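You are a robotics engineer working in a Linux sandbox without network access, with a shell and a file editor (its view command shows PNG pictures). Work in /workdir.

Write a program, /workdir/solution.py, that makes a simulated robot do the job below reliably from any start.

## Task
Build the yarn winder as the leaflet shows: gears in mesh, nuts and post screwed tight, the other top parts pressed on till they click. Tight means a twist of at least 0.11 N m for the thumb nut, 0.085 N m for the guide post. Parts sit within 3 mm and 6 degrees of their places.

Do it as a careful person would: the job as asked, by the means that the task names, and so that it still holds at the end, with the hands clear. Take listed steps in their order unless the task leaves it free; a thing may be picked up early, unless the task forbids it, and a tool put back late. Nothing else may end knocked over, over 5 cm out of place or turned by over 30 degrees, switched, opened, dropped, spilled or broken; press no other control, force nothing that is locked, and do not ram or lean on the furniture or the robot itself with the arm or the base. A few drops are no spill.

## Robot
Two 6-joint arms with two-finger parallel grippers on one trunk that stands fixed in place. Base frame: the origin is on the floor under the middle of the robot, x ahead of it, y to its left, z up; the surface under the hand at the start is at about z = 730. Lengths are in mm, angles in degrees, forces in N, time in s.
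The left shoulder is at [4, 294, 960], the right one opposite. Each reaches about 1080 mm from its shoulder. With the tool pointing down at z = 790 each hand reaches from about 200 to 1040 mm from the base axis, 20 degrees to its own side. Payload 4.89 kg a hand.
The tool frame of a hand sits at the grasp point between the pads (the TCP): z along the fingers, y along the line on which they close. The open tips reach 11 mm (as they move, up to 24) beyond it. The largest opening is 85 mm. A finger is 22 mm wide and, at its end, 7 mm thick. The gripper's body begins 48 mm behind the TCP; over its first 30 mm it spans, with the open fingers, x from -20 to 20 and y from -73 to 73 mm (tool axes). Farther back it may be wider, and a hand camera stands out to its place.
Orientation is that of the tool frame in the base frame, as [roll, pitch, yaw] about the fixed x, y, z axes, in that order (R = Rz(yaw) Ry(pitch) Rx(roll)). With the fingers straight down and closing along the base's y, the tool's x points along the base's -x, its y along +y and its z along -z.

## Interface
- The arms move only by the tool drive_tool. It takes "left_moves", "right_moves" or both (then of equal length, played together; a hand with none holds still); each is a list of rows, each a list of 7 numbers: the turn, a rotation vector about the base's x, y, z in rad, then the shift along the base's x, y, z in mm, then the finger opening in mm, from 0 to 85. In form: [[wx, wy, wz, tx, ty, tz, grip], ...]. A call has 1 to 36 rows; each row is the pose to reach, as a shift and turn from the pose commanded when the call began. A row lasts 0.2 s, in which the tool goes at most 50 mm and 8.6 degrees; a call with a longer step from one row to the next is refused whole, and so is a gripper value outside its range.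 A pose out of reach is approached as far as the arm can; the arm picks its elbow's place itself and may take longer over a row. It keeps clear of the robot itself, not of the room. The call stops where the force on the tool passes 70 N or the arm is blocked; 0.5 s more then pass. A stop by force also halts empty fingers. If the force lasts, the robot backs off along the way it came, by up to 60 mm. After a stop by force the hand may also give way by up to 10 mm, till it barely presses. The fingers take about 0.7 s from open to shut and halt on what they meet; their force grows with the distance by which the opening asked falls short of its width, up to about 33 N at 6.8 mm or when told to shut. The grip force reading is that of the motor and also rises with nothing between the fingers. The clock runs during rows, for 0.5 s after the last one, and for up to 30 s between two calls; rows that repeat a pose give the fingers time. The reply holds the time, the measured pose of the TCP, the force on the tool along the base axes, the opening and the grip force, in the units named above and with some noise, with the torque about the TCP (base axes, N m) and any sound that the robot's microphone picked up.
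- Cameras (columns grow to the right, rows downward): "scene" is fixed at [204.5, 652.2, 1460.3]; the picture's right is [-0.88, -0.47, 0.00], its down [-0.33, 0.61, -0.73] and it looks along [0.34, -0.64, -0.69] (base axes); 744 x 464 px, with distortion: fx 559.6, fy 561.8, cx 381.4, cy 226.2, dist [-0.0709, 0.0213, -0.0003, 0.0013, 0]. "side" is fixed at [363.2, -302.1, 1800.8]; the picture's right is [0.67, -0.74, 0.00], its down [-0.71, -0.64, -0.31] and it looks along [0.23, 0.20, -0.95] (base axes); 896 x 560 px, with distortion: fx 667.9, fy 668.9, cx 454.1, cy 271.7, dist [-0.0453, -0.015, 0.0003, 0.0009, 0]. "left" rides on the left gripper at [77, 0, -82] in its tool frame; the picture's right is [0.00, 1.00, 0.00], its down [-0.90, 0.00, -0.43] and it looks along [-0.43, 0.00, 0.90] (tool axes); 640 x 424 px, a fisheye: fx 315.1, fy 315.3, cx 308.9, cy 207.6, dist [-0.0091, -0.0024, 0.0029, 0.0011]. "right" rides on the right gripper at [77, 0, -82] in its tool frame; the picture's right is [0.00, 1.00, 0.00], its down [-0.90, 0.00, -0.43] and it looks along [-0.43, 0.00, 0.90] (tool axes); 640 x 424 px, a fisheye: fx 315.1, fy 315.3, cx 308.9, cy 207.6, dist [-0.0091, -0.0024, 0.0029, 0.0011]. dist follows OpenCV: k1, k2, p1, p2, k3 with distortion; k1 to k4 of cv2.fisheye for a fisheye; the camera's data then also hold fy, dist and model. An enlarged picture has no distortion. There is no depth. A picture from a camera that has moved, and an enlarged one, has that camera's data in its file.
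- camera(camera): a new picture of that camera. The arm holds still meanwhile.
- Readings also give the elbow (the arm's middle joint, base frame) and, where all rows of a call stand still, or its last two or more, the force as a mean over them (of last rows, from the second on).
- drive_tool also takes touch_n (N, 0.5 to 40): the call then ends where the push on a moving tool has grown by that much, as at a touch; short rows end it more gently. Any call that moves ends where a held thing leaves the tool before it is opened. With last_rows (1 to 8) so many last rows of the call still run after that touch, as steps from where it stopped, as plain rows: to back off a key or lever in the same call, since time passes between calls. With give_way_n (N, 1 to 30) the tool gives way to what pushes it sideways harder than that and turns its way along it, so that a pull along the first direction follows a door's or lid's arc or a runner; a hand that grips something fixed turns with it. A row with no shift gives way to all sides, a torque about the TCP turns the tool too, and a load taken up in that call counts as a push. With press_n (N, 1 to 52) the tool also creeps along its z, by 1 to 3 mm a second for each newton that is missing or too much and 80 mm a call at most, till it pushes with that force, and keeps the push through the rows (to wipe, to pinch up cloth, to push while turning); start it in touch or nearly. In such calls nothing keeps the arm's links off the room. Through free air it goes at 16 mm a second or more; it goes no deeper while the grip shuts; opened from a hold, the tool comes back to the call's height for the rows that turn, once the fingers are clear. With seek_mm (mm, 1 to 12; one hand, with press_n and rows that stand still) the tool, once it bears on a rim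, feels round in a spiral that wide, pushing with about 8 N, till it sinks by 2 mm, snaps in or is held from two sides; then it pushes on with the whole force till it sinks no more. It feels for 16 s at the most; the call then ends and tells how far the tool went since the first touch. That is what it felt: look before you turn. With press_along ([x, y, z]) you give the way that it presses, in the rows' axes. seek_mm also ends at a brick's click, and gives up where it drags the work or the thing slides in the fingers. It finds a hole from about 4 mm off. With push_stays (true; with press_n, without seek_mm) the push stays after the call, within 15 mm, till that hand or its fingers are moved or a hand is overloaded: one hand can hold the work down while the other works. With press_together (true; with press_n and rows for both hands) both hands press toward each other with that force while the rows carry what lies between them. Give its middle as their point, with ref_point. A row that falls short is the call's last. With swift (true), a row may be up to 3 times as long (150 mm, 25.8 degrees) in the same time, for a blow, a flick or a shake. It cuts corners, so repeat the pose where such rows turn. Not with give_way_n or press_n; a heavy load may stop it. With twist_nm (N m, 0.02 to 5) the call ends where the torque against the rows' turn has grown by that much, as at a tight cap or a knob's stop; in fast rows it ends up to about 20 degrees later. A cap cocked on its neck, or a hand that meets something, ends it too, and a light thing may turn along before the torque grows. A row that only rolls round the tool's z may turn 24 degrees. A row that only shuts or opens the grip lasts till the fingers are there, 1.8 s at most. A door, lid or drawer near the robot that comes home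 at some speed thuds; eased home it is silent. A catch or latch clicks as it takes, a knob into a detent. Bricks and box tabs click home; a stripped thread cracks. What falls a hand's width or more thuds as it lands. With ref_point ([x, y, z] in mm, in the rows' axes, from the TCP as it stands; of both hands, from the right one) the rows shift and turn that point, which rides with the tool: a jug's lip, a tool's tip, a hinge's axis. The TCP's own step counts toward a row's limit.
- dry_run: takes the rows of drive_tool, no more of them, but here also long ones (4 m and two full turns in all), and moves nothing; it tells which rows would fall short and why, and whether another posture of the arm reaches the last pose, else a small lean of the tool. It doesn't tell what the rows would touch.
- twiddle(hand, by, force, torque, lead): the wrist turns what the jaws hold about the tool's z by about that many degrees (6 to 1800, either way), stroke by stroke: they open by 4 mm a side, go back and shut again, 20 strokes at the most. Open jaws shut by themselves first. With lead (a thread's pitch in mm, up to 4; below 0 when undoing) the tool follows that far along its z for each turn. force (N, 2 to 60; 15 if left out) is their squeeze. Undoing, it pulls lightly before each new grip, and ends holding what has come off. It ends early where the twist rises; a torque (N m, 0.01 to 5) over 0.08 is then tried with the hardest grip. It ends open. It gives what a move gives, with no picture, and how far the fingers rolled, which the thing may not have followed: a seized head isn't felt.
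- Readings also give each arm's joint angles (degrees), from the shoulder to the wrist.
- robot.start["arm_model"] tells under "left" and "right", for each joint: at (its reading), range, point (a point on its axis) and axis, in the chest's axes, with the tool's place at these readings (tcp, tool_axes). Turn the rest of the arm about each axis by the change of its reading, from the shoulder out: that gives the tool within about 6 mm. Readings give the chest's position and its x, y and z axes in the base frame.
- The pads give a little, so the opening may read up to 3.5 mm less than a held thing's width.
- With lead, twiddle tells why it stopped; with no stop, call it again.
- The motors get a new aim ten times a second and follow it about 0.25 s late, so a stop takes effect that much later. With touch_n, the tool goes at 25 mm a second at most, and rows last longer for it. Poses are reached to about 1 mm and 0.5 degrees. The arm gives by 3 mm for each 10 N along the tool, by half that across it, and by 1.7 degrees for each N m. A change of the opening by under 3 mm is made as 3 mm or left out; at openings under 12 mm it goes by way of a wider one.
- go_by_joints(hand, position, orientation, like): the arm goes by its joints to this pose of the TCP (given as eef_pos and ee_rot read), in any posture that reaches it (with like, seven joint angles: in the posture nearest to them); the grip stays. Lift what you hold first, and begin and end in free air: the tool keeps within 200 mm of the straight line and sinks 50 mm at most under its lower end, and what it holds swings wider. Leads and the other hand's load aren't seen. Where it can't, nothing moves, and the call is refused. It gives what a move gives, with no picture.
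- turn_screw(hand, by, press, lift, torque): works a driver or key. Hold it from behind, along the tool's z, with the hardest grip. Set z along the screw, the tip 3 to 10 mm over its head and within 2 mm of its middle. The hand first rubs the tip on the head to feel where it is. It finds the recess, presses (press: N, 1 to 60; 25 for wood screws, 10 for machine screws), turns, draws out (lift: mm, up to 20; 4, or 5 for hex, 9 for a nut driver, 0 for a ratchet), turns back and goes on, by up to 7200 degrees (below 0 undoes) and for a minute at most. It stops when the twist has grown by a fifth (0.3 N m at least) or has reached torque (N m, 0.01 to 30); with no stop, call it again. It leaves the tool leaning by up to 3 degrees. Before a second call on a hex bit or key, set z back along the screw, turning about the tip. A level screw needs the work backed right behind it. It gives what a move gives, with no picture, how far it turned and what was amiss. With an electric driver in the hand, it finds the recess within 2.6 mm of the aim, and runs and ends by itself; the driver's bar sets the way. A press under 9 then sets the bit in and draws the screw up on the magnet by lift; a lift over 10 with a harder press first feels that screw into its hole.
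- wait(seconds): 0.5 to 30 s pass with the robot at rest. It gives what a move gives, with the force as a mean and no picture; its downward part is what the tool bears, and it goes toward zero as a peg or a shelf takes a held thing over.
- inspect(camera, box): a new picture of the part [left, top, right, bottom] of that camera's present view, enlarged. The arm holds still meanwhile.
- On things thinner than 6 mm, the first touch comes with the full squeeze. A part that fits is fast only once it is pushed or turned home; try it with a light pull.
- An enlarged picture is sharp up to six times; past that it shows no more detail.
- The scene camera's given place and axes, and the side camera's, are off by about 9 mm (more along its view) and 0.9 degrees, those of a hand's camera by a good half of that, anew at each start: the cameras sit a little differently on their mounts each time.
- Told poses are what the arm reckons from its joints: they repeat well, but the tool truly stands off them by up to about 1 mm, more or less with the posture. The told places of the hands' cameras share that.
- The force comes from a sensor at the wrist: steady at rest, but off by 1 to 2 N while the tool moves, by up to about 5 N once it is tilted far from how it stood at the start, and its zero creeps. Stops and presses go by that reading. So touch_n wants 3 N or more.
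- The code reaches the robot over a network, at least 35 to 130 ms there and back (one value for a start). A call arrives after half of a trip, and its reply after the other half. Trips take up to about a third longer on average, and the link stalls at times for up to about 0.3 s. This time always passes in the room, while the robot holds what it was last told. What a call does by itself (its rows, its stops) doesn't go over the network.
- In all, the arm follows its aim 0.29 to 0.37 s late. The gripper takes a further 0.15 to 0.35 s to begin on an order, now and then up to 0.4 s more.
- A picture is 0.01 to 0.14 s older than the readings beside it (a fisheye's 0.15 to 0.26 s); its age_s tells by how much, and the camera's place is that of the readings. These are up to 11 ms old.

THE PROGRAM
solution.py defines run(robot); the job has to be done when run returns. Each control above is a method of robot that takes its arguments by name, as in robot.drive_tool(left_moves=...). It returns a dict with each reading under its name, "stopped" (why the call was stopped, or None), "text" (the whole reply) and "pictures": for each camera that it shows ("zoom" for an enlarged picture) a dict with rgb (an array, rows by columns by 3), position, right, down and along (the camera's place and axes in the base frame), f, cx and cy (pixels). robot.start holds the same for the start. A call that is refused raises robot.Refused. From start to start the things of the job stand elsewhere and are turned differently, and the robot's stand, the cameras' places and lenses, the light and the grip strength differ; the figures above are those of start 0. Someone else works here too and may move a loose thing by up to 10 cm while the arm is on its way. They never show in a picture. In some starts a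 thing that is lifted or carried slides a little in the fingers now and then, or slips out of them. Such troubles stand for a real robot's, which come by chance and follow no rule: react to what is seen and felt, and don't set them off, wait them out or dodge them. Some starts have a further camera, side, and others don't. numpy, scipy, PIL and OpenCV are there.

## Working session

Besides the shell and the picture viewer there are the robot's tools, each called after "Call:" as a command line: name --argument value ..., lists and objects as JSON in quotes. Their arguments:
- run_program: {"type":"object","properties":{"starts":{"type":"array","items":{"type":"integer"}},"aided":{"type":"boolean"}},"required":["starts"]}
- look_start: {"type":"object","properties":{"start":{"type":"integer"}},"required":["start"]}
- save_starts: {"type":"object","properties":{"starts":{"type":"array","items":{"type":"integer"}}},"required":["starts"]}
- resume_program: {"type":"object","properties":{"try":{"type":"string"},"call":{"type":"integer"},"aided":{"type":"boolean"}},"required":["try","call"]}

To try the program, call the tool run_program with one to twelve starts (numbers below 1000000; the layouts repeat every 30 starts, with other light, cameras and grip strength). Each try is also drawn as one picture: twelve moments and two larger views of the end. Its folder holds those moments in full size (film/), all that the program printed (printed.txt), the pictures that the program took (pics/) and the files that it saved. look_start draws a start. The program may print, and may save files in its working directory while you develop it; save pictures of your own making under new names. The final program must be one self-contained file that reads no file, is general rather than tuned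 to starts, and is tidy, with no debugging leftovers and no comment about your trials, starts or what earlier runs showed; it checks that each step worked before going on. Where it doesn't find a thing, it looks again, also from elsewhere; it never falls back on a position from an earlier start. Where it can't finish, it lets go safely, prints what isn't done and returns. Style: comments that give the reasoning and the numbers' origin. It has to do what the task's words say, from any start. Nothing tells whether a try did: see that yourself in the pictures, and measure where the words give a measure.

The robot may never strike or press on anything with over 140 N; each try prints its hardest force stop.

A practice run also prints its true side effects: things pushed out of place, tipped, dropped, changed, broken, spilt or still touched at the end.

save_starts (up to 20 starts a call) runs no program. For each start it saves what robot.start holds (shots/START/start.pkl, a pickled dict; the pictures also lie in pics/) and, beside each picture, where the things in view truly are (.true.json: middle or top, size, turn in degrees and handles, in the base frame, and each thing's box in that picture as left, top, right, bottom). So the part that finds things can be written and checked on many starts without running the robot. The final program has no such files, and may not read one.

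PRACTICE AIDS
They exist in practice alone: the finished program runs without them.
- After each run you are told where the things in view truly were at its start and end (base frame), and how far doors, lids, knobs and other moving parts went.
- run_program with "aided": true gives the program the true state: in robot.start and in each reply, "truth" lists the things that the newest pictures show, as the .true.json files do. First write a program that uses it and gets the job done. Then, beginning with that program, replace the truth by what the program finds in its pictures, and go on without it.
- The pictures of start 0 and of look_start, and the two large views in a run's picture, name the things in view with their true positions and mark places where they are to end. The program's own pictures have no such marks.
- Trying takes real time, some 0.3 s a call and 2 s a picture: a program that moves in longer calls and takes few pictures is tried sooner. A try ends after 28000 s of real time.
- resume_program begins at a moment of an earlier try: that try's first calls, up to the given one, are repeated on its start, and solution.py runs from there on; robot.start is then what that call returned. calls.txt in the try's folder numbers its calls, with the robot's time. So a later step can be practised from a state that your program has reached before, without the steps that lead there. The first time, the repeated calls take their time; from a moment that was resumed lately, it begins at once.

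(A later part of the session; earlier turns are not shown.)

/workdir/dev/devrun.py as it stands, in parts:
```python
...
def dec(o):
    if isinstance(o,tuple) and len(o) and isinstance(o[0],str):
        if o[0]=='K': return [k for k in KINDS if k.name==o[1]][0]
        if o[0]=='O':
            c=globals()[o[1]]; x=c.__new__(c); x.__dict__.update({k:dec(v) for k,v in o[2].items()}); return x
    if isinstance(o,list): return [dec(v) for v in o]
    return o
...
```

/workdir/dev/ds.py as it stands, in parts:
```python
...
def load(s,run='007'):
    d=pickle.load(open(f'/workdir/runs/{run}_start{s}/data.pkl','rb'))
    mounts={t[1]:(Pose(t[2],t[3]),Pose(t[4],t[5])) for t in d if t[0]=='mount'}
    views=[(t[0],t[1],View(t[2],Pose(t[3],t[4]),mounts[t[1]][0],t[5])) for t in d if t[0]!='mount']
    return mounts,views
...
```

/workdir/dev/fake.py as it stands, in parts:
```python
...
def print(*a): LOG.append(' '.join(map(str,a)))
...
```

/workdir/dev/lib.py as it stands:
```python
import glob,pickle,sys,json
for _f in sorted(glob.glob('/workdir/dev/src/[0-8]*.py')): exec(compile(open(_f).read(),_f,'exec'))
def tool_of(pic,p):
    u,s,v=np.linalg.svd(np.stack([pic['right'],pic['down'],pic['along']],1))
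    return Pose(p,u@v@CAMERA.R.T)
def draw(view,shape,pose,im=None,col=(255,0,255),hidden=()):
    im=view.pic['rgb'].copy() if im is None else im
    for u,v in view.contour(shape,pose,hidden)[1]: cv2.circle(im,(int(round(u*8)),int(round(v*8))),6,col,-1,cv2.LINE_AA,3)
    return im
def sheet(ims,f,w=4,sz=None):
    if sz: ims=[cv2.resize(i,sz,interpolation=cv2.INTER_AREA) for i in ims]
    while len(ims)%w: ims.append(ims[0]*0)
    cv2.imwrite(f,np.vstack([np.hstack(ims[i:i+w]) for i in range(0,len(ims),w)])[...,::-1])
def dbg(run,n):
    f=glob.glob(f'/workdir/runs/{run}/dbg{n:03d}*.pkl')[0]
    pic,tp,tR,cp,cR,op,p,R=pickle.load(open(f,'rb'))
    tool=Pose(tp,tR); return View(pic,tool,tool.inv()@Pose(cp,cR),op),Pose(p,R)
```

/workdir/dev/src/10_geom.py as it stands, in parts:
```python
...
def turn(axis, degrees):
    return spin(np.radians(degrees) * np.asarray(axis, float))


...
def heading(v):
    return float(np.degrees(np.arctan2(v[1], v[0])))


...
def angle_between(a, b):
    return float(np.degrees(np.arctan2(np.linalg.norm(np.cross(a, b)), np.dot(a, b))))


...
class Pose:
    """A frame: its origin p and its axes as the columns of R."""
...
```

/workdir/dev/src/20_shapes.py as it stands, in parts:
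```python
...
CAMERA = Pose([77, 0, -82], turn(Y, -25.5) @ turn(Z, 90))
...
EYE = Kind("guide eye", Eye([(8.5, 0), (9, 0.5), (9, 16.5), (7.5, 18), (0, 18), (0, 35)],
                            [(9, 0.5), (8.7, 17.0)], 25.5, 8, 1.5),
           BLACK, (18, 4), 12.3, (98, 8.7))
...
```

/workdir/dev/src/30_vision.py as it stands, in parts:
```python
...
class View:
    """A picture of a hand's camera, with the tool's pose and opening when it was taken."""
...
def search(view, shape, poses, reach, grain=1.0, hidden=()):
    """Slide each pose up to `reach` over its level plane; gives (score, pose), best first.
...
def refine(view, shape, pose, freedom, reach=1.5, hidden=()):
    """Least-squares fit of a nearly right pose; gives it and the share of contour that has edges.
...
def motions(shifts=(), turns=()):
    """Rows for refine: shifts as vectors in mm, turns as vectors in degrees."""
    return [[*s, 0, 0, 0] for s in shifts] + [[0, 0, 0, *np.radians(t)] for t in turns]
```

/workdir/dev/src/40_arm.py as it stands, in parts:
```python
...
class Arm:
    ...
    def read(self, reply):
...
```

View /workdir/start0/pics/000_side.png

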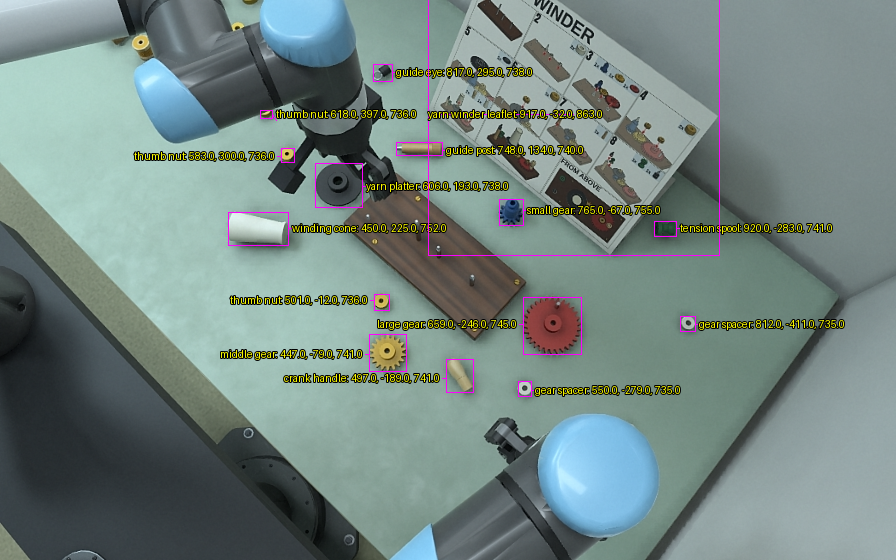

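```bash
cd /workdir && sed -n 120,200p runs/015_start0/printed.txt | cut -c1-200; ls runs/015_start0/pics | grep png | tr '\n' ' '; echo; sed -n 1,400p runs/015_start0/calls.txt | sed -n 345,403p | cut -c1-150
```

```text
plan stand right (180, 58, 0, False) 56.69483016445271 [454. 194. 731.]
grip 42.4 42.69483016445271 31.7 [0.4 0.  0.6] [1.1, -0.1, 1.1]
   same 0.44 slid 0.59 [ 0.6 -0.   0.3] 1.6
hold winding cone 0.59 [ 0.6  -0.02  0.34] [ 0.   0.7 -0. ] 42.4
   same 0.56 slid 0.57 [-0.2 -0.   0.3] 0.1
hold winding cone 0.56 [-0.11 -0.04  0.16] [-0. -0. -0.] 42.4
set down [ 0.3 -0.6  0.9] True [0.7, -0.1, 2.2]
locate winding cone [455.7 193.4 775. ] 0.42 0.47
plan mount left (345, 0, 0, False) 53.2 [620.  14. 804.]
locate winding cone [454.7 193.3 775. ] 0.58 0.43
plan mount left (345, 0, 0, False) 53.2 [620.  14. 804.]
grip 38.0 39.2 32.3 [-0.5 -0.6 -0.1] [1.6, -0.9, -1.0]
   same 0.64 slid 0.65 [ 0.4  0.8 -0.4] 0.4
hold winding cone 0.64 [ 0.32  0.85 -0.11] [-0.  -0.1 -0. ] 38.0
   same 0.71 slid 0.71 [ 0.3  0.6 -0.1] 0.1
hold winding cone 0.71 [ 0.25  0.58 -0.1 ] [ 0.   0.3 -0. ] 38.0
put on winding cone on the small left [ 0.21 -0.28  2.99] True [1.4, 0.0, -0.2]
== checkpoint put call 436 cpu 26
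press 8 [ 0.55 -0.39  2.79] None [0.4, 0.8, 7.3]
press 11 [ 0.63 -0.4   2.59] None [-0.9, 1.2, 11.5]
press 14 [ 0.65 -0.5   2.59] None [-0.9, 1.5, 13.4]
press 17 [ 0.63 -0.47  2.29] None [-0.9, 0.9, 15.9]
   [ 441 heard snap ]
press 20 [ 0.53 -0.43  1.49] None [-2.5, 2.6, 18.2]
== checkpoint winding cone on the small call 443 cpu 26
locate crank handle [ 496.9 -188.7  741.9] 0.71 0.59
plan stand right (180, 58, 0, False) 37.2 [ 455. -126.  731.]
locate crank handle [ 497.3 -188.4  741.9] 0.74 0.58
plan stand right (180, 58, 0, False) 37.2 [ 455. -126.  731.]
grip 22.8 23.2 31.8 [-0.2 -0.6 -0.1] [-0.8, 0.1, -0.8]
   same 0.7 slid 0.71 [-0.3 -0.  -0.1] 0.1
hold crank handle 0.7 [-0.11 -0.03 -0.15] [-0.  -0.2  0. ] 22.8
   same 0.7 slid 0.7 [-0.1 -0.   0. ] 0.0
hold crank handle 0.7 [-0.04 -0.02 -0.02] [-0. -0. -0.] 22.8
set down [ 0.8 -0.2 -0.4] True [-0.2, -0.4, 1.1]
locate crank handle [ 456.  -126.5  757.9] 0.7 0.53
plan mount right (15, 0, 0, False) 37.2 [ 620. -135.  771.]
locate crank handle [ 456.1 -126.3  757.9] 0.65 0.46
plan mount right (15, 0, 0, False) 37.2 [ 620. -135.  771.]
grip 22.8 23.2 32.3 [ 0.4 -0.2  1. ] [0.0, 0.2, 0.4]
   same 0.57 slid 0.58 [0.2 0.2 0.2] 0.0
hold crank handle 0.57 [0.29 0.16 0.04] [-0.  -0.1 -0. ] 22.8
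   same 0.54 slid 0.56 [ 0.2  0.2 -0.3] 0.1
hold crank handle 0.54 [ 0.09  0.17 -0.05] [0.  0.1 0. ] 22.8
put on crank handle on the crank right [ 0.45 -0.54 19.16] True [0.4, 0.3, 1.1]
put on crank handle on the crank right [ 2.86  0.21 18.76] False [-0.8, -0.8, 8.8]
put on crank handle on the crank right [ 2.45  0.82 18.56] False [0.5, 0.4, 8.3]
put on crank handle on the crank right [ 0.25 -3.34  0.56] True [0.1, 0.3, 2.7]
== checkpoint put call 477 cpu 30
press 8 [ 0.55 -4.08  0.26] None [-0.1, -0.6, 7.8]
press 11 [ 0.57 -4.18 -0.24] None [-0.3, 0.3, 10.6]
   [ 480 heard snap ]
press 14 [ 0.67 -4.56 -1.24] None [-0.1, -2.7, 13.7]
== checkpoint crank handle on the crank call 482 cpu 30
266_left.png 267_right.png 282_zoom.png 285_zoom.png 291_zoom.png 293_zoom.png 306_zoom.png 310_zoom.png 315_zoom.png 317_zoom.png 323_zoom.png 326_zoom.png 331_zoom.png 333_zoom.png 344_zoom.png 347_zoom.png 352_zoom.png 354_zoom.png 361_zoom.png 364_zoom.png 369_zoom.png 372_zoom.png 379_zoom.png 384_zoom.png 386_zoom.png 400_zoom.png 403_zoom.png 408_zoom.png 411_zoom.png 414_left.png 416_zoom.png 419_zoom.png 424_zoom.png 427_zoom.png 433_zoom.png 438_zoom.png 443_zoom.png 448_zoom.png 453_zoom.png 455_zoom.png 461_zoom.png 466_zoom.png 469_zoom.png 476_zoom.png 479_zoom.png 484_zoom.png 486_zoom.png 499_zoom.png 502_zoom.png 507_zoom.png 509_zoom.png 515_zoom.png 518_zoom.png 523_zoom.png 525_zoom.png 
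345 1095.5 s drive_tool
346 1096.6 s drive_tool
347 1101.5 s drive_tool
348 1102.5 s drive_tool
349 1105.8 s drive_tool
350 1105.9 s inspect
351 1108.5 s drive_tool
352 1111.2 s drive_tool
353 1111.3 s inspect
354 1113.0 s drive_tool
355 1115.2 s drive_tool
356 1117.1 s drive_tool
357 1118.2 s drive_tool
358 1118.3 s inspect
359 1120.3 s drive_tool
360 1123.2 s drive_tool
361 1123.3 s inspect
362 1124.9 s drive_tool
363 1126.4 s drive_tool
364 1126.5 s camera
365 1129.6 s drive_tool
366 1129.7 s inspect
367 1132.4 s drive_tool
368 1134.2 s drive_tool
369 1134.3 s inspect
370 1136.2 s drive_tool
371 1138.3 s drive_tool
372 1139.8 s drive_tool
373 1140.9 s drive_tool
374 1141.0 s inspect
375 1144.8 s drive_tool
376 1144.9 s inspect
377 1146.2 s drive_tool
378 1147.6 s drive_tool
379 1149.1 s drive_tool
380 1150.4 s drive_tool
381 1152.7 s drive_tool
382 1152.8 s inspect
383 1154.5 s drive_tool
384 1157.5 s drive_tool
385 1162.3 s drive_tool
386 1163.8 s drive_tool
387 1163.9 s inspect
388 1166.6 s drive_tool
389 1171.4 s drive_tool
390 1172.9 s drive_tool
391 1175.8 s drive_tool
392 1175.9 s inspect
393 1177.6 s drive_tool
394 1180.6 s drive_tool
395 1185.3 s drive_tool
396 1186.9 s drive_tool
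397 1187.0 s inspect
398 1188.8 s drive_tool
399 1193.6 s drive_tool
400 1195.1 s drive_tool
```

```bash
cd /workdir && python3 - <<'E'
import cv2,numpy as np
ns=[400,403,408,411,416,419,424,427,433,438,443,448]
ims=[cv2.putText(cv2.resize(cv2.imread(f'runs/015_start0/pics/{n}_zoom.png'),(480,480),interpolation=cv2.INTER_AREA),str(n),(5,20),0,.7,(0,255,255)) for n in ns]
cv2.imwrite('/tmp/o.png',np.vstack([np.hstack(ims[i:i+4]) for i in range(0,12,4)]))
E
ls runs/015_start0/pics | grep 400; cat runs/015_start0/pics/400_zoom.json
```

```text
400_zoom.json
400_zoom.png
{"position": [797.1, 293.7, 952.3], "right": [0.0031, 1.0, 0.0045], "down": [0.9955, -0.0035, 0.0942], "along": [0.0942, 0.0041, -0.9955], "f": 1555.4, "cx": 272.2, "cy": 315.0, "age_s": 0.239}
```

View /tmp/o.png

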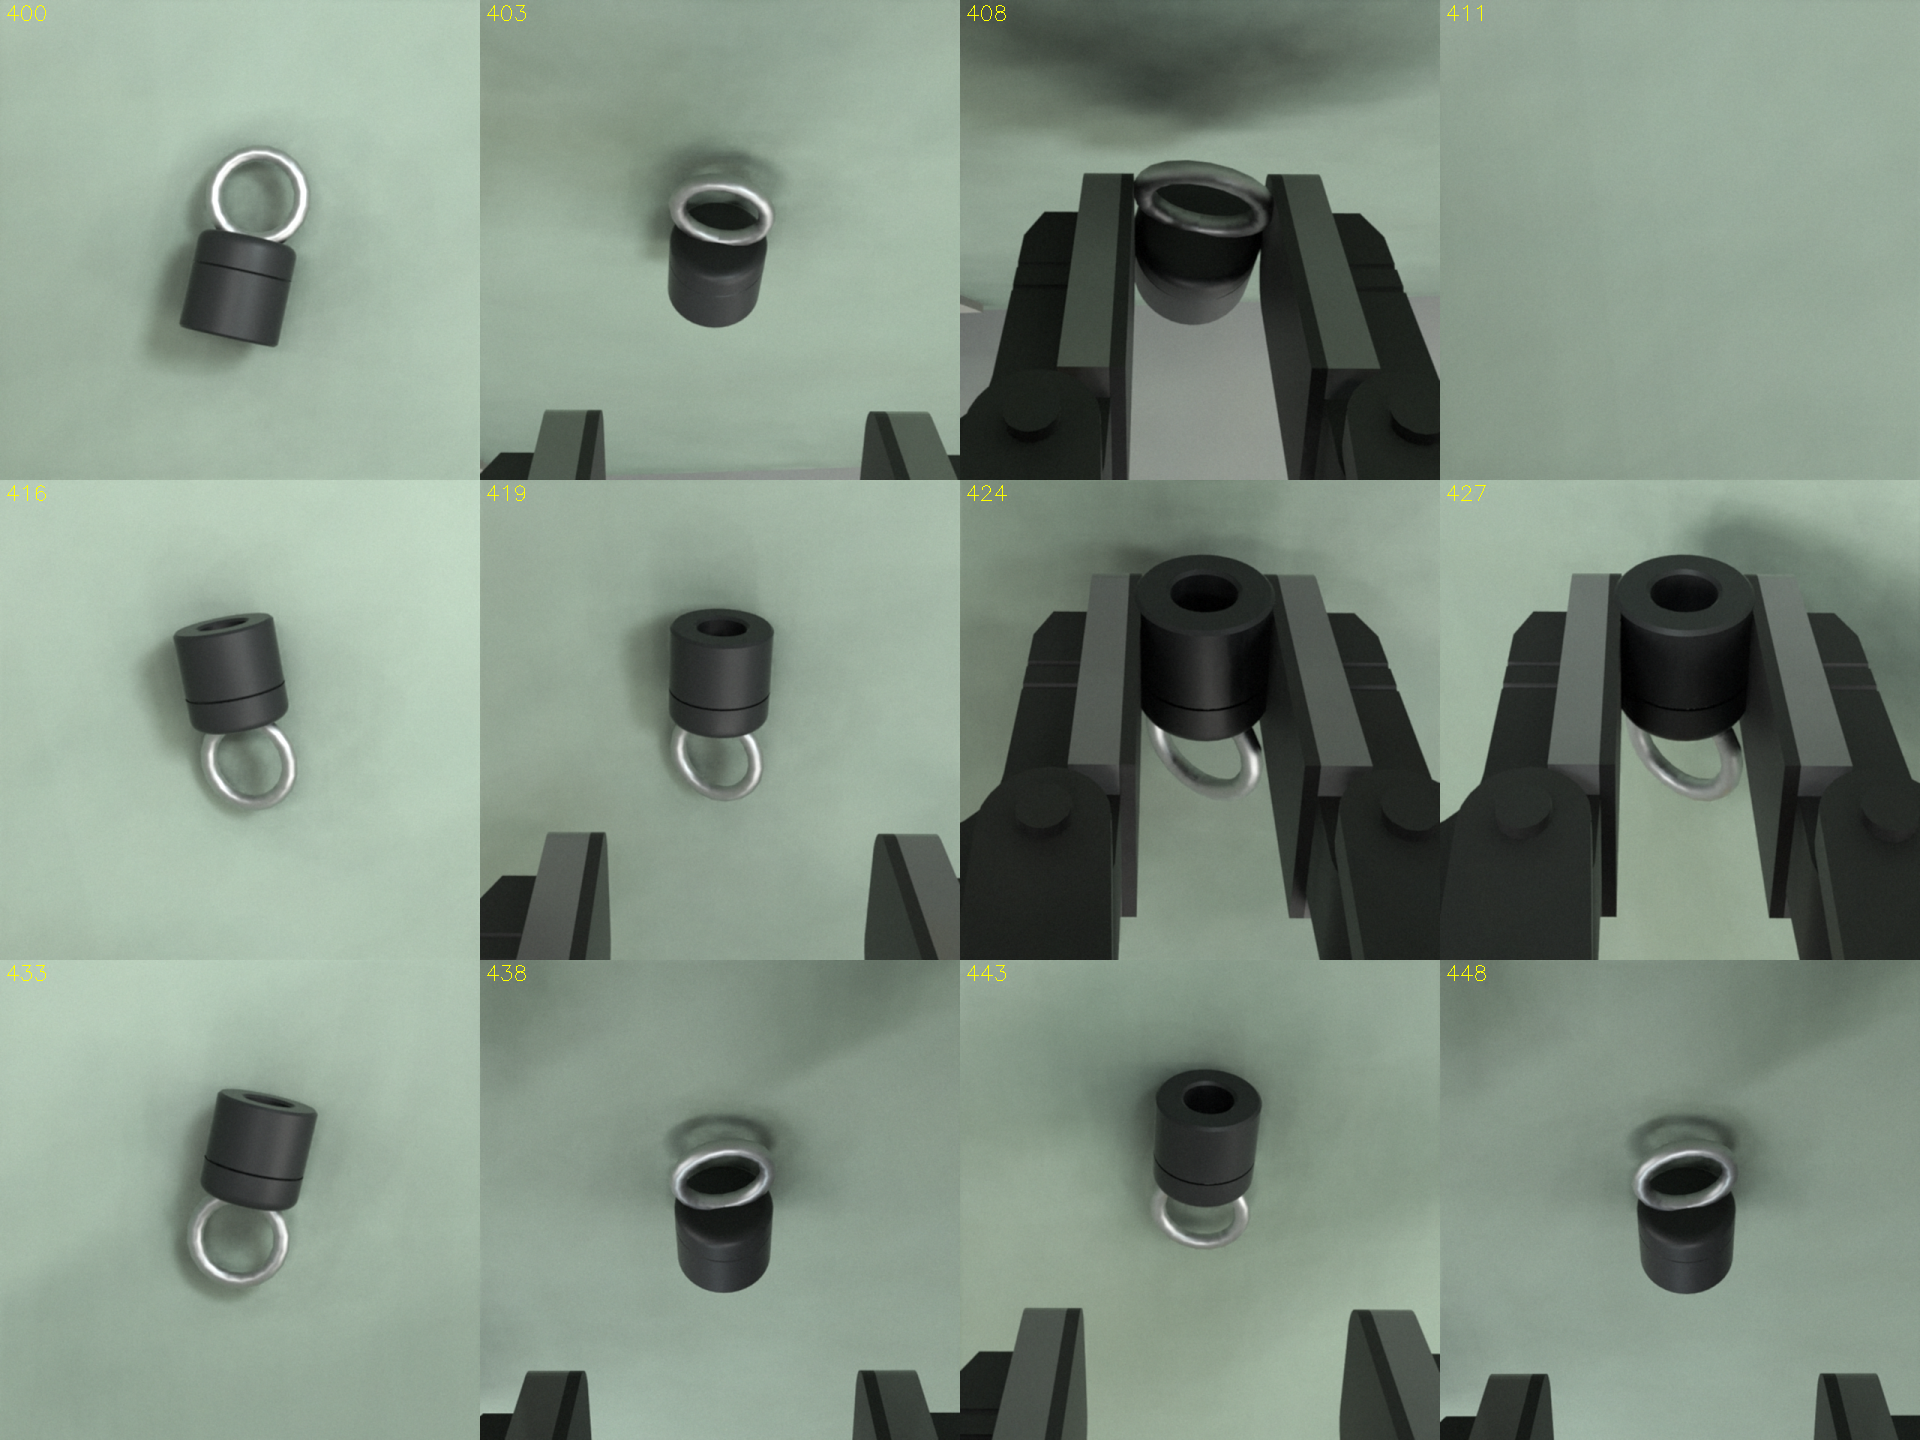

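```bash
cd /workdir && cat dev/ds.py | head -60; ls shots/0 shots/0/pics; python3 - <<'E'
import json,glob
for s in range(20):
    for f in glob.glob(f'/workdir/shots/{s}/pics/*.true.json'):
        d=json.load(open(f))
        T=d if isinstance(d,list) else d.get('things',d)
        e=[t for t in T if 'eye' in t['name']]
        if e: print(s,{k:v for k,v in e[0].items() if k!='box'}); break
E
```

```text
exec(open('/workdir/dev/lib.py').read())
def load(s,run='007'):
    d=pickle.load(open(f'/workdir/runs/{run}_start{s}/data.pkl','rb'))
    mounts={t[1]:(Pose(t[2],t[3]),Pose(t[4],t[5])) for t in d if t[0]=='mount'}
    views=[(t[0],t[1],View(t[2],Pose(t[3],t[4]),mounts[t[1]][0],t[5])) for t in d if t[0]!='mount']
    return mounts,views
import re,ast
NAMES={'gear spacer':SPACER,'large gear':LARGE,'middle gear':MIDDLE,'small gear':SMALL,'thumb nut':NUT,'crank handle':HANDLE,'yarn platter':PLATTER,'winding cone':CONE,'tension spool':SPOOL,'guide post':POST,'guide eye':EYE}
sys.path.insert(0,'/workdir/dev'); from stats import truth
def bench_of(s):
    m,vs=load(s); base=m['left'][1]
    sv=[v for t,a,v in vs if t=='survey']
    lf=find_leaflet(sv[-1],base)
    hid=[block(base,[*BASE_LOW,-20],[*BASE_HIGH,0]),block(lf@BOARD,[0,-210,0],[3,210,303]),block(lf,[0,-210,0],[193,210,3])]
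    b=Bench(base,lf,table_edge(sv,base,-Y,hid),table_edge(sv,base,-X,hid))
    b.note_strangers(b.take_stock(sv)); return b,sv,[k for k in KINDS if b.missing(k)]
def plan_view(b,sz=0.4):
    im=np.full((int(1000*sz),int(1600*sz),3),255,np.uint8)
    def px(p): return np.stack([(850-p[...,1])*sz,(1250-p[...,0])*sz],-1)
    def box(row,col):
        c=np.array(list(itertools.product((-1,1),repeat=3)))*row[12:15]@row[3:12].reshape(3,3).T+row[:3]
        cv2.polylines(im,[cv2.convexHull(px(c).astype(np.int32))],True,col)
    for r in b.room+b.winder: box(r,(0,0,0))
    for r in b.strangers: box(r,(255,0,0) if r[14]>100 else (255,150,0))
    for t in b.things:
        for r in t.blocks(): box(r,(0,0,255))
    return im
shots/0:
pics
start.pkl

shots/0/pics:
000_left.json
000_left.png
000_left.true.json
000_right.json
000_right.png
000_right.true.json
000_scene.json
000_scene.png
000_scene.true.json
000_side.json
000_side.png
000_side.true.json
0 {'name': 'guide eye', 'centre': [817.0, 295.0, 738.0], 'size': [18.0, 21.0, 36.0], 'yaw': -145.0, 'tilt': 98, 'foot_top_z': [725.0, 751.0]}
1 {'name': 'guide eye', 'centre': [622.0, 216.0, 738.0], 'size': [18.0, 21.0, 36.0], 'yaw': 7.0, 'tilt': 98, 'foot_top_z': [725.0, 751.0]}
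2 {'name': 'guide eye', 'centre': [831.0, 315.0, 738.0], 'size': [18.0, 21.0, 36.0], 'yaw': 134.0, 'tilt': 98, 'foot_top_z': [723.0, 753.0]}
3 {'name': 'guide eye', 'centre': [599.0, 97.0, 738.0], 'size': [18.0, 21.0, 36.0], 'yaw': -8.0, 'tilt': 98, 'foot_top_z': [725.0, 751.0]}
4 {'name': 'guide eye', 'centre': [481.0, 294.0, 738.0], 'size': [18.0, 21.0, 36.0], 'yaw': -108.0, 'tilt': 98, 'foot_top_z': [725.0, 751.0]}
5 {'name': 'guide eye', 'centre': [520.0, 69.0, 738.0], 'size': [18.0, 21.0, 36.0], 'yaw': 25.0, 'tilt': 98, 'foot_top_z': [725.0, 751.0]}
6 {'name': 'guide eye', 'centre': [430.0, 157.0, 738.0], 'size': [18.0, 21.0, 36.0], 'yaw': 18.0, 'tilt': 98, 'foot_top_z': [725.0, 751.0]}
7 {'name': 'guide eye', 'centre': [768.0, -17.0, 738.0], 'size': [18.0, 21.0, 36.0], 'yaw': 73.0, 'tilt': 98, 'foot_top_z': [725.0, 751.0]}
8 {'name': 'guide eye', 'centre': [898.0, 312.0, 738.0], 'size': [18.0, 21.0, 36.0], 'yaw': -144.0, 'tilt': 98, 'foot_top_z': [725.0, 751.0]}
9 {'name': 'guide eye', 'centre': [756.0, 218.0, 738.0], 'size': [18.0, 21.0, 36.0], 'yaw': -87.0, 'tilt': 98, 'foot_top_z': [725.0, 751.0]}
10 {'name': 'guide eye', 'centre': [901.0, 162.0, 738.0], 'size': [18.0, 21.0, 36.0], 'yaw': -6.0, 'tilt': 98, 'foot_top_z': [725.0, 751.0]}
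11 {'name': 'guide eye', 'centre': [610.0, 332.0, 738.0], 'size': [18.0, 21.0, 36.0], 'yaw': -152.0, 'tilt': 98, 'foot_top_z': [725.0, 751.0]}
12 {'name': 'guide eye', 'centre': [754.0, 383.0, 738.0], 'size': [18.0, 21.0, 36.0], 'yaw': -177.0, 'tilt': 98, 'foot_top_z': [723.0, 753.0]}
13 {'name': 'guide eye', 'centre': [492.0, -36.0, 738.0], 'size': [18.0, 21.0, 36.0], 'yaw': 167.0, 'tilt': 98, 'foot_top_z': [725.0, 751.0]}
14 {'name': 'guide eye', 'centre': [753.0, 313.0, 738.0], 'size': [18.0, 21.0, 36.0], 'yaw': 145.0, 'tilt': 98, 'foot_top_z': [725.0, 751.0]}
15 {'name': 'guide eye', 'centre': [719.0, 356.0, 738.0], 'size': [18.0, 21.0, 36.0], 'yaw': 39.0, 'tilt': 98, 'foot_top_z': [725.0, 751.0]}
16 {'name': 'guide eye', 'centre': [586.0, 238.0, 738.0], 'size': [18.0, 21.0, 36.0], 'yaw': 120.0, 'tilt': 98, 'foot_top_z': [725.0, 751.0]}
17 {'name': 'guide eye', 'centre': [679.0, 143.0, 738.0], 'size': [18.0, 21.0, 36.0], 'yaw': 51.0, 'tilt': 98, 'foot_top_z': [725.0, 751.0]}
18 {'name': 'guide eye', 'centre': [572.0, 170.0, 738.0], 'size': [18.0, 21.0, 36.0], 'yaw': -123.0, 'tilt': 98, 'foot_top_z': [725.0, 751.0]}
19 {'name': 'guide eye', 'centre': [672.0, 247.0, 738.0], 'size': [18.0, 21.0, 36.0], 'yaw': 135.0, 'tilt': 98, 'foot_top_z': [725.0, 751.0]}
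```

```bash
cd /workdir && cat > /tmp/e1.py <<'E'
exec(open('/workdir/dev/lib.py').read())
exec(open('/workdir/dev/devrun.py').read())
bench,arms=pickle.load(open('runs/015_start0/ck346.pkl','rb'))
mounts={a['name']:dec(a['mount']) for a in arms}; bases={a['name']:dec(a['base']) for a in arms}
def pv(run,n,side,opening=32):
    f=glob.glob(f'/workdir/runs/{run}/pics/{n}_*.json')[0]; pic=json.load(open(f)); pic['rgb']=cv2.imread(f[:-4]+'png')[...,::-1].copy()
    u,s,v=np.linalg.svd(np.stack([pic['right'],pic['down'],pic['along']],1)); R=u@v@CAMERA.R.T
    return View(pic,Pose(np.array(pic['position'])-R@CAMERA.p,R),mounts[side],opening)
if __name__=='__main__':
  ims=[]
  for n,side,c,yaw in [(400,'left',(817,295),-145),(403,'left',(817,295),-145),(416,'left',(708,287),0),(419,'left',(708,287),0),(433,'left',(454,75),0),(438,'right',(454,75),0),(443,'left',(454,75),0),(448,'right',(454,75),0)]:
    v=pv('015_start0',n,side,85 if n in(400,416,433) else 32)
    best=[]
    for roll in range(-45,46,15):
        poses=[]
        for a in range(0,360,8):
            R=turn(Z,a)@turn(Y,98)@turn(Z,roll); poses.append(Pose(np.r_[c,738.4]-R@EYE.shape.middle,R))
        sc,p=search(v,EYE.shape,poses,10,0.5)[0]
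        p,sup=refine(v,EYE.shape,p,motions([3*X,3*Y,0.3*Z],[5*Z,10*p.axis,2*np.cross(Z,p.axis)]),1.0)
        best.append((sup,sc,p))
    print(n,[round(b[0],2) for b in best])
    sup,sc,p=max(best,key=lambda b:b[0])
    print('  ',(p@EYE.shape.middle).round(1),'yaw',round(heading(p.axis),1),'tilt',round(angle_between(p.axis,Z),1),'roll',round(np.degrees(np.arcsin(p.R[2,1])),1),round(sup,2))
    ims.append(draw(v,EYE.shape,p))
  sheet(ims,'/tmp/o.png',4,(480,480))
E
time python3 /tmp/e1.py
```

```text
400 [0.31, 0.33, 0.38, 0.36, 0.36, 0.33, 0.34]
   [817.9 294.9 738.4] yaw 169.8 tilt 98.0 roll -14.3 0.38
403 [0.36, 0.34, 0.47, 0.47, 0.34, 0.32, 0.31]
   [815.1 296.1 738.4] yaw 167.5 tilt 97.4 roll -7.3 0.47
416 [0.31, 0.37, 0.35, 0.41, 0.34, 0.49, 0.35]
   [708.9 286.3 738.4] yaw 12.1 tilt 98.1 roll 27.8 0.49
419 [0.34, 0.4, 0.39, 0.42, 0.51, 0.51, 0.44]
   [707.9 286.7 738.4] yaw 11.9 tilt 98.5 roll 27.8 0.51
433 [0.31, 0.32, 0.36, 0.37, 0.43, 0.37, 0.35]
   [454.6  75.3 738.4] yaw -41.4 tilt 96.9 roll 13.9 0.43
438 [0.37, 0.46, 0.39, 0.51, 0.53, 0.37, 0.4]
   [455.8  75.  738.4] yaw -42.0 tilt 96.6 roll 15.2 0.53
443 [0.33, 0.34, 0.35, 0.46, 0.47, 0.35, 0.32]
   [454.6  76.2 738.4] yaw -41.4 tilt 98.6 roll 9.6 0.47
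448 [0.37, 0.4, 0.39, 0.49, 0.43, 0.36, 0.4]
   [455.5  75.4 738.3] yaw -41.0 tilt 96.9 roll 0.5 0.49
real	0m6.549s
user	0m6.457s
sys	0m0.126s
```

View /tmp/o.png

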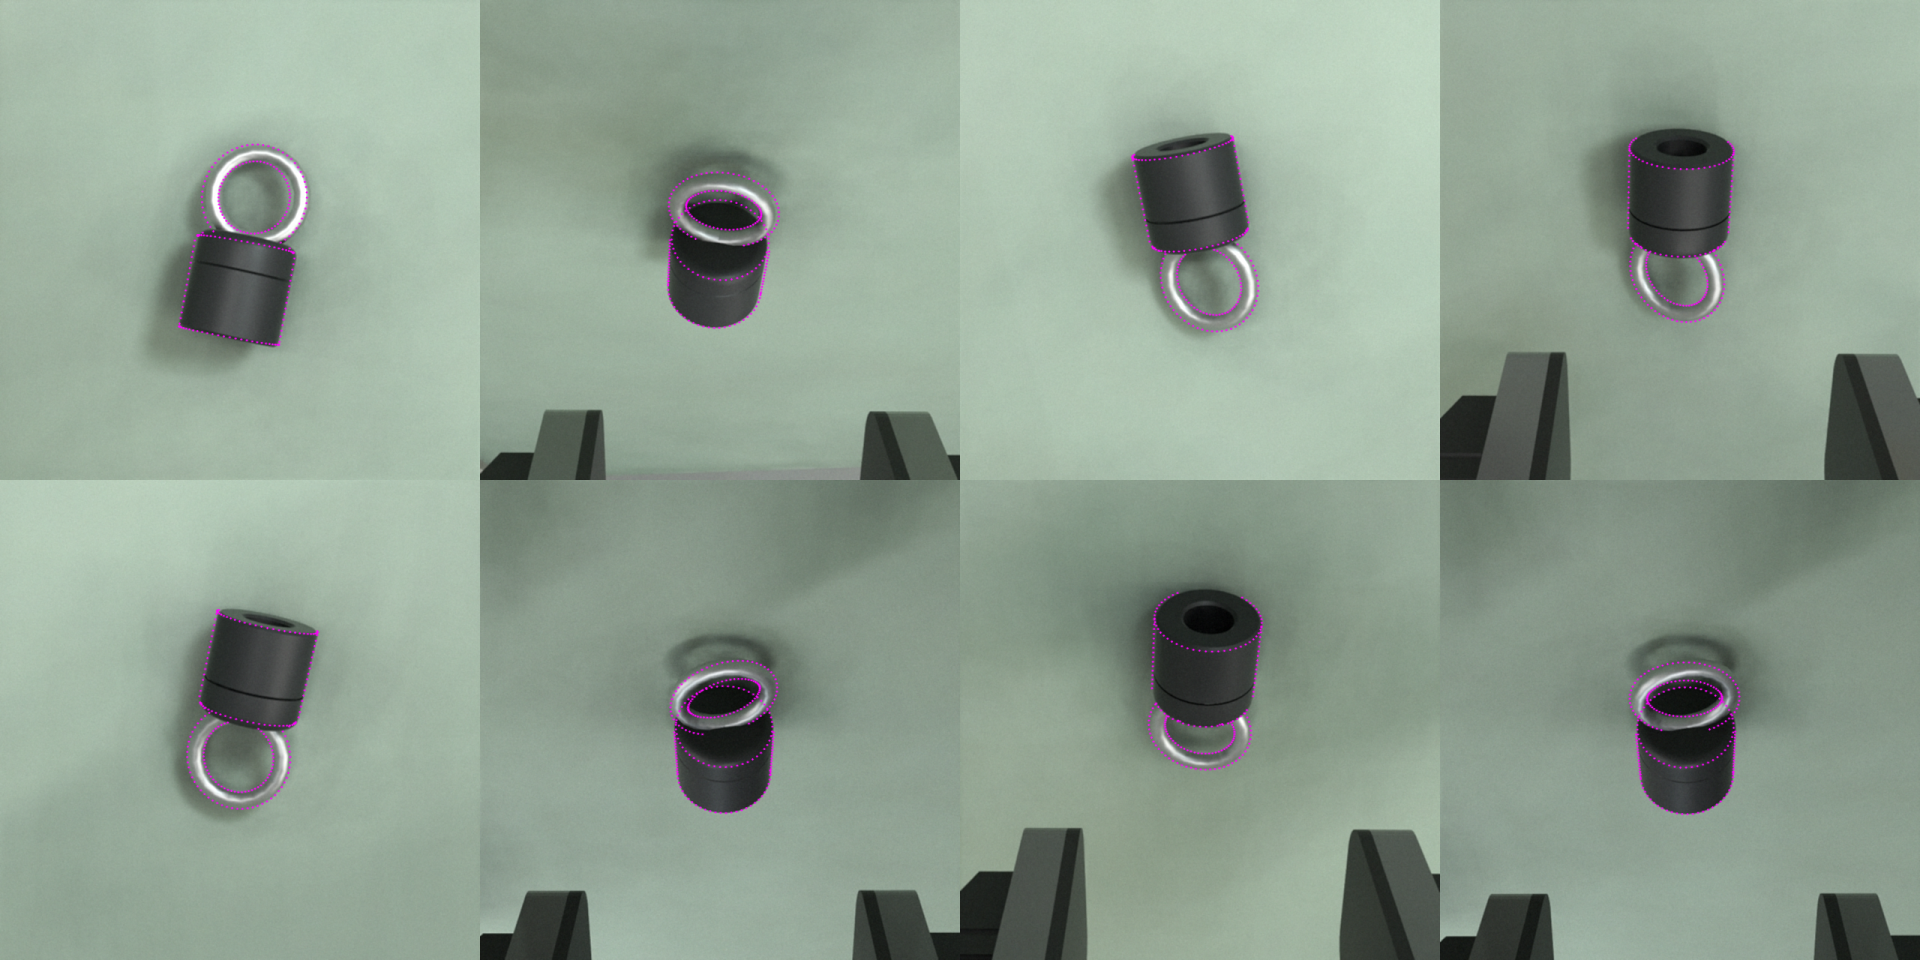

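```bash
cd /workdir
grep -n "large gear" runs/01[0-4]_start0/printed.txt | head; for r in 010 011 012 013 014; do echo $r; ls runs/${r}_start0/pics | grep png | tr '\n' ' '; echo; done; ls runs/010_start0/ | grep ck | tr '\n' ' '; cat dev/stats.py
```

```text
runs/010_start0/printed.txt:3:stock [('thumb nut', [501.0, -13.0, 736.0], np.True_), ('thumb nut', [582.0, 301.0, 736.0], np.True_), ('thumb nut', [617.0, 397.0, 736.0], np.True_), ('platter', [605.0, 193.0, 738.0], np.True_), ('guide post', [748.0, 134.0, 740.0], np.False_), ('spacer', [551.0, -280.0, 735.0], np.True_), ('spacer', [610.0, -443.0, 735.0], np.True_), ('crank handle', [497.0, -190.0, 741.0], np.False_), ('spacer', [812.0, -412.0, 735.0], np.True_), ('winding cone', [451.0, 226.0, 752.0], np.False_), ('small gear', [763.0, -68.0, 755.0], np.True_), ('middle gear', [447.0, -79.0, 741.0], np.True_), ('guide eye', [818.0, 294.0, 739.0], np.False_), ('tension spool', [921.0, -282.0, 742.0], np.False_), ('large gear', [659.0, -247.0, 741.0], np.True_)]
runs/010_start0/printed.txt:81:locate large gear [ 659.5 -245.5  742. ] 0.47 0.68
runs/010_start0/printed.txt:83:locate large gear [ 659.6 -246.   742.1] 0.51 0.57
runs/010_start0/printed.txt:87:hold large gear 0.61 [ 0.39 -0.09 -0.28] [ 0.  -0.1  0.2] 26.8
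runs/010_start0/printed.txt:89:hold large gear 0.66 [-0.   -0.07 -0.05] [-0.  0.  0.] 26.8
runs/010_start0/printed.txt:90:put on large gear on the large right [-0.28 -0.34  0.67] True [-0.2, 0.7, 1.1] [0.04, 0.0, 0.02]
runs/010_start0/printed.txt:92:== checkpoint large gear on the large call 167 cpu 24
runs/012_start0/printed.txt:12:[{'name': 'large gear', 'centre': [620.0, -105.0, 775.0], 'size': [95.0, 95.0, 30.0], 'yaw': -78.0, 'tilt': 0, 'foot_top_z': [760.0, 790.0]}, {'name': 'middle gear', 'centre': [620.0, -32.0, 771.0], 'size': [59.0, 58.0, 22.0], 'yaw': 60.0, 'tilt': 0, 'foot_top_z': [760.0, 782.0]}, {'name': 'small gear', 'centre': [620.0, 14.0, 785.0], 'size': [41.0, 41.0, 50.0], 'yaw': 0.0, 'tilt': 0, 'foot_top_z': [760.0, 810.0]}, {'name': 'thumb nut', 'centre': [620.0, -32.0, 790.0], 'size': [24.0, 23.0, 13.0], 'yaw': -15.0, 'tilt': 0, 'foot_top_z': [783.0, 796.0]}, {'name': 'thumb nut', 'centre': [583.0, 300.0, 736.0], 'size': [24.0, 23.0, 13.0], 'yaw': -140.0, 'tilt': 0, 'foot_top_z': [730.0, 743.0]}, {'name': 'thumb nut', 'centre': [618.0, 397.0, 736.0], 'size': [24.0, 23.0, 13.0], 'yaw': -115.0, 'tilt': 0, 'foot_top_z': [730.0, 743.0]}, {'name': 'crank handle', 'centre': [497.0, -189.0, 741.0], 'size': [23.0, 23.0, 54.0], 'yaw': -105.0, 'tilt': 86, 'foot_top_z': [728.0, 754.0]}, {'name': 'yarn platter', 'centre': [606.0, 193.0, 738.0], 'size': [82.0, 82.0, 16.0], 'yaw': 49.0, 'tilt': 0, 'foot_top_z': [730.0, 746.0]}, {'name': 'winding cone', 'centre': [450.0, 225.0, 752.0], 'size': [50.0, 50.0, 90.0], 'yaw': -55.0, 'tilt': 94, 'foot_top_z': [724.0, 780.0]}, {'name': 'tension spool', 'centre': [920.0, -283.0, 741.0], 'size': [24.0, 23.0, 30.0], 'yaw': -139.0, 'tilt': 90, 'foot_top_z': [730.0, 753.0]}, {'name': 'guide post', 'centre': [748.0, 134.0, 740.0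], 'size': [22.0, 22.0, 81.0], 'yaw': 129.0, 'tilt': 92, 'foot_top_z': [728.0, 753.0]}, {'name': 'guide eye', 'centre': [817.0, 295.0, 738.0], 'size': [18.0, 21.0, 36.0], 'yaw': -145.0, 'tilt': 98, 'foot_top_z': [725.0, 751.0]}, {'name': 'yarn winder leaflet', 'centre': [917.0, -32.0, 863.0], 'size': [420.0, 193.0, 265.0], 'yaw': -90.0, 'tilt': 0, 'foot_top_z': [730.0, 995.0]}, {'name': 'braiding bobbin', 'centre': [555.0, 467.0, 748.0], 'size': [34.0, 34.0, 36.0], 'yaw': -90.0, 'tilt': 0, 'foot_top_z': [730.0, 766.0]}, {'name': 'braiding bobbin', 'centre': [555.0, 533.0, 748.0], 'size': [34.0, 34.0, 36.0], 'yaw': -90.0, 'tilt': 0, 'foot_top_z': [730.0, 766.0]}, {'name': 'braiding bobbin', 'centre': [627.0, 467.0, 748.0], 'size': [34.0, 34.0, 36.0], 'yaw': -90.0, 'tilt': 0, 'foot_top_z': [730.0, 766.0]}]
010
000_left.png 000_right.png 000_scene.png 000_side.png 001_left.png 004_zoom.png 007_zoom.png 009_zoom.png 012_zoom.png 014_zoom.png 017_zoom.png 019_zoom.png 022_zoom.png 024_left.png 027_left.png 029_left.png 033_zoom.png 035_zoom.png 037_zoom.png 040_zoom.png 042_zoom.png 045_zoom.png 047_zoom.png 050_zoom.png 052_right.png 055_right.png 057_right.png 061_zoom.png 067_zoom.png 070_zoom.png 079_zoom.png 085_zoom.png 087_zoom.png 095_zoom.png 101_zoom.png 103_zoom.png 112_zoom.png 118_zoom.png 123_zoom.png 126_right.png 130_zoom.png 135_zoom.png 138_zoom.png 146_zoom.png 149_zoom.png 155_zoom.png 157_zoom.png 164_zoom.png 167_zoom.png 173_zoom.png 175_zoom.png 182_zoom.png 185_zoom.png 191_zoom.png 193_zoom.png 200_zoom.png 203_zoom.png 209_zoom.png 211_zoom.png 
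011
225_right.png 
012

013

014
201_left.png 202_right.png 204_zoom.png 207_zoom.png 213_zoom.png 215_zoom.png 228_zoom.png 231_zoom.png 236_zoom.png 239_zoom.png 251_zoom.png 254_zoom.png 259_zoom.png 261_zoom.png 269_zoom.png 272_zoom.png 277_zoom.png 279_zoom.png 290_zoom.png 294_zoom.png 299_zoom.png 301_zoom.png 307_zoom.png 310_zoom.png 315_zoom.png 317_zoom.png 327_zoom.png 329_zoom.png 331_zoom.png 333_zoom.png 336_zoom.png 339_zoom.png 345_zoom.png 348_zoom.png 354_zoom.png 357_zoom.png 362_zoom.png 364_zoom.png 370_zoom.png 
ck117.pkl ck119.pkl ck133.pkl ck135.pkl ck149.pkl ck151.pkl ck165.pkl ck167.pkl ck181.pkl ck47.pkl ck59.pkl ck61.pkl ck87.pkl ck89.pkl import json,glob,pickle,numpy as np,collections
def truth(s):
    T={}
    for f in glob.glob(f'/workdir/shots/{s}/pics/*.true.json'):
        for t in json.load(open(f))['things']:
            T[(t['name'],tuple(t['centre']))]=t
    return list(T.values())
if __name__=="__main__":
    D=collections.defaultdict(list)
    for s in range(20):
        for t in truth(s): D[t['name']].append((s,t))
    for n,v in D.items():
        c=np.array([t['centre'] for s,t in v])
        print(n,len(v),c.min(0),c.max(0),set(tuple(t['size']) for s,t in v),collections.Counter(t['tilt'] for s,t in v), set(k for s,t in v for k in t)-{'name','centre','size','yaw','tilt','foot_top_z','box'})
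    for n in ['yarn winder leaflet','crank handle','winding cone','tension spool','guide post','guide eye']:
        print(n,' '.join(f"{s}:({t['centre'][0]:.0f},{t['centre'][1]:.0f},{t['yaw']:.0f})" for s,t in D[n]))ls: cannot access 'runs/012_start0/pics': No such file or directory
ls: cannot access 'runs/013_start0/pics': No such file or directory
```

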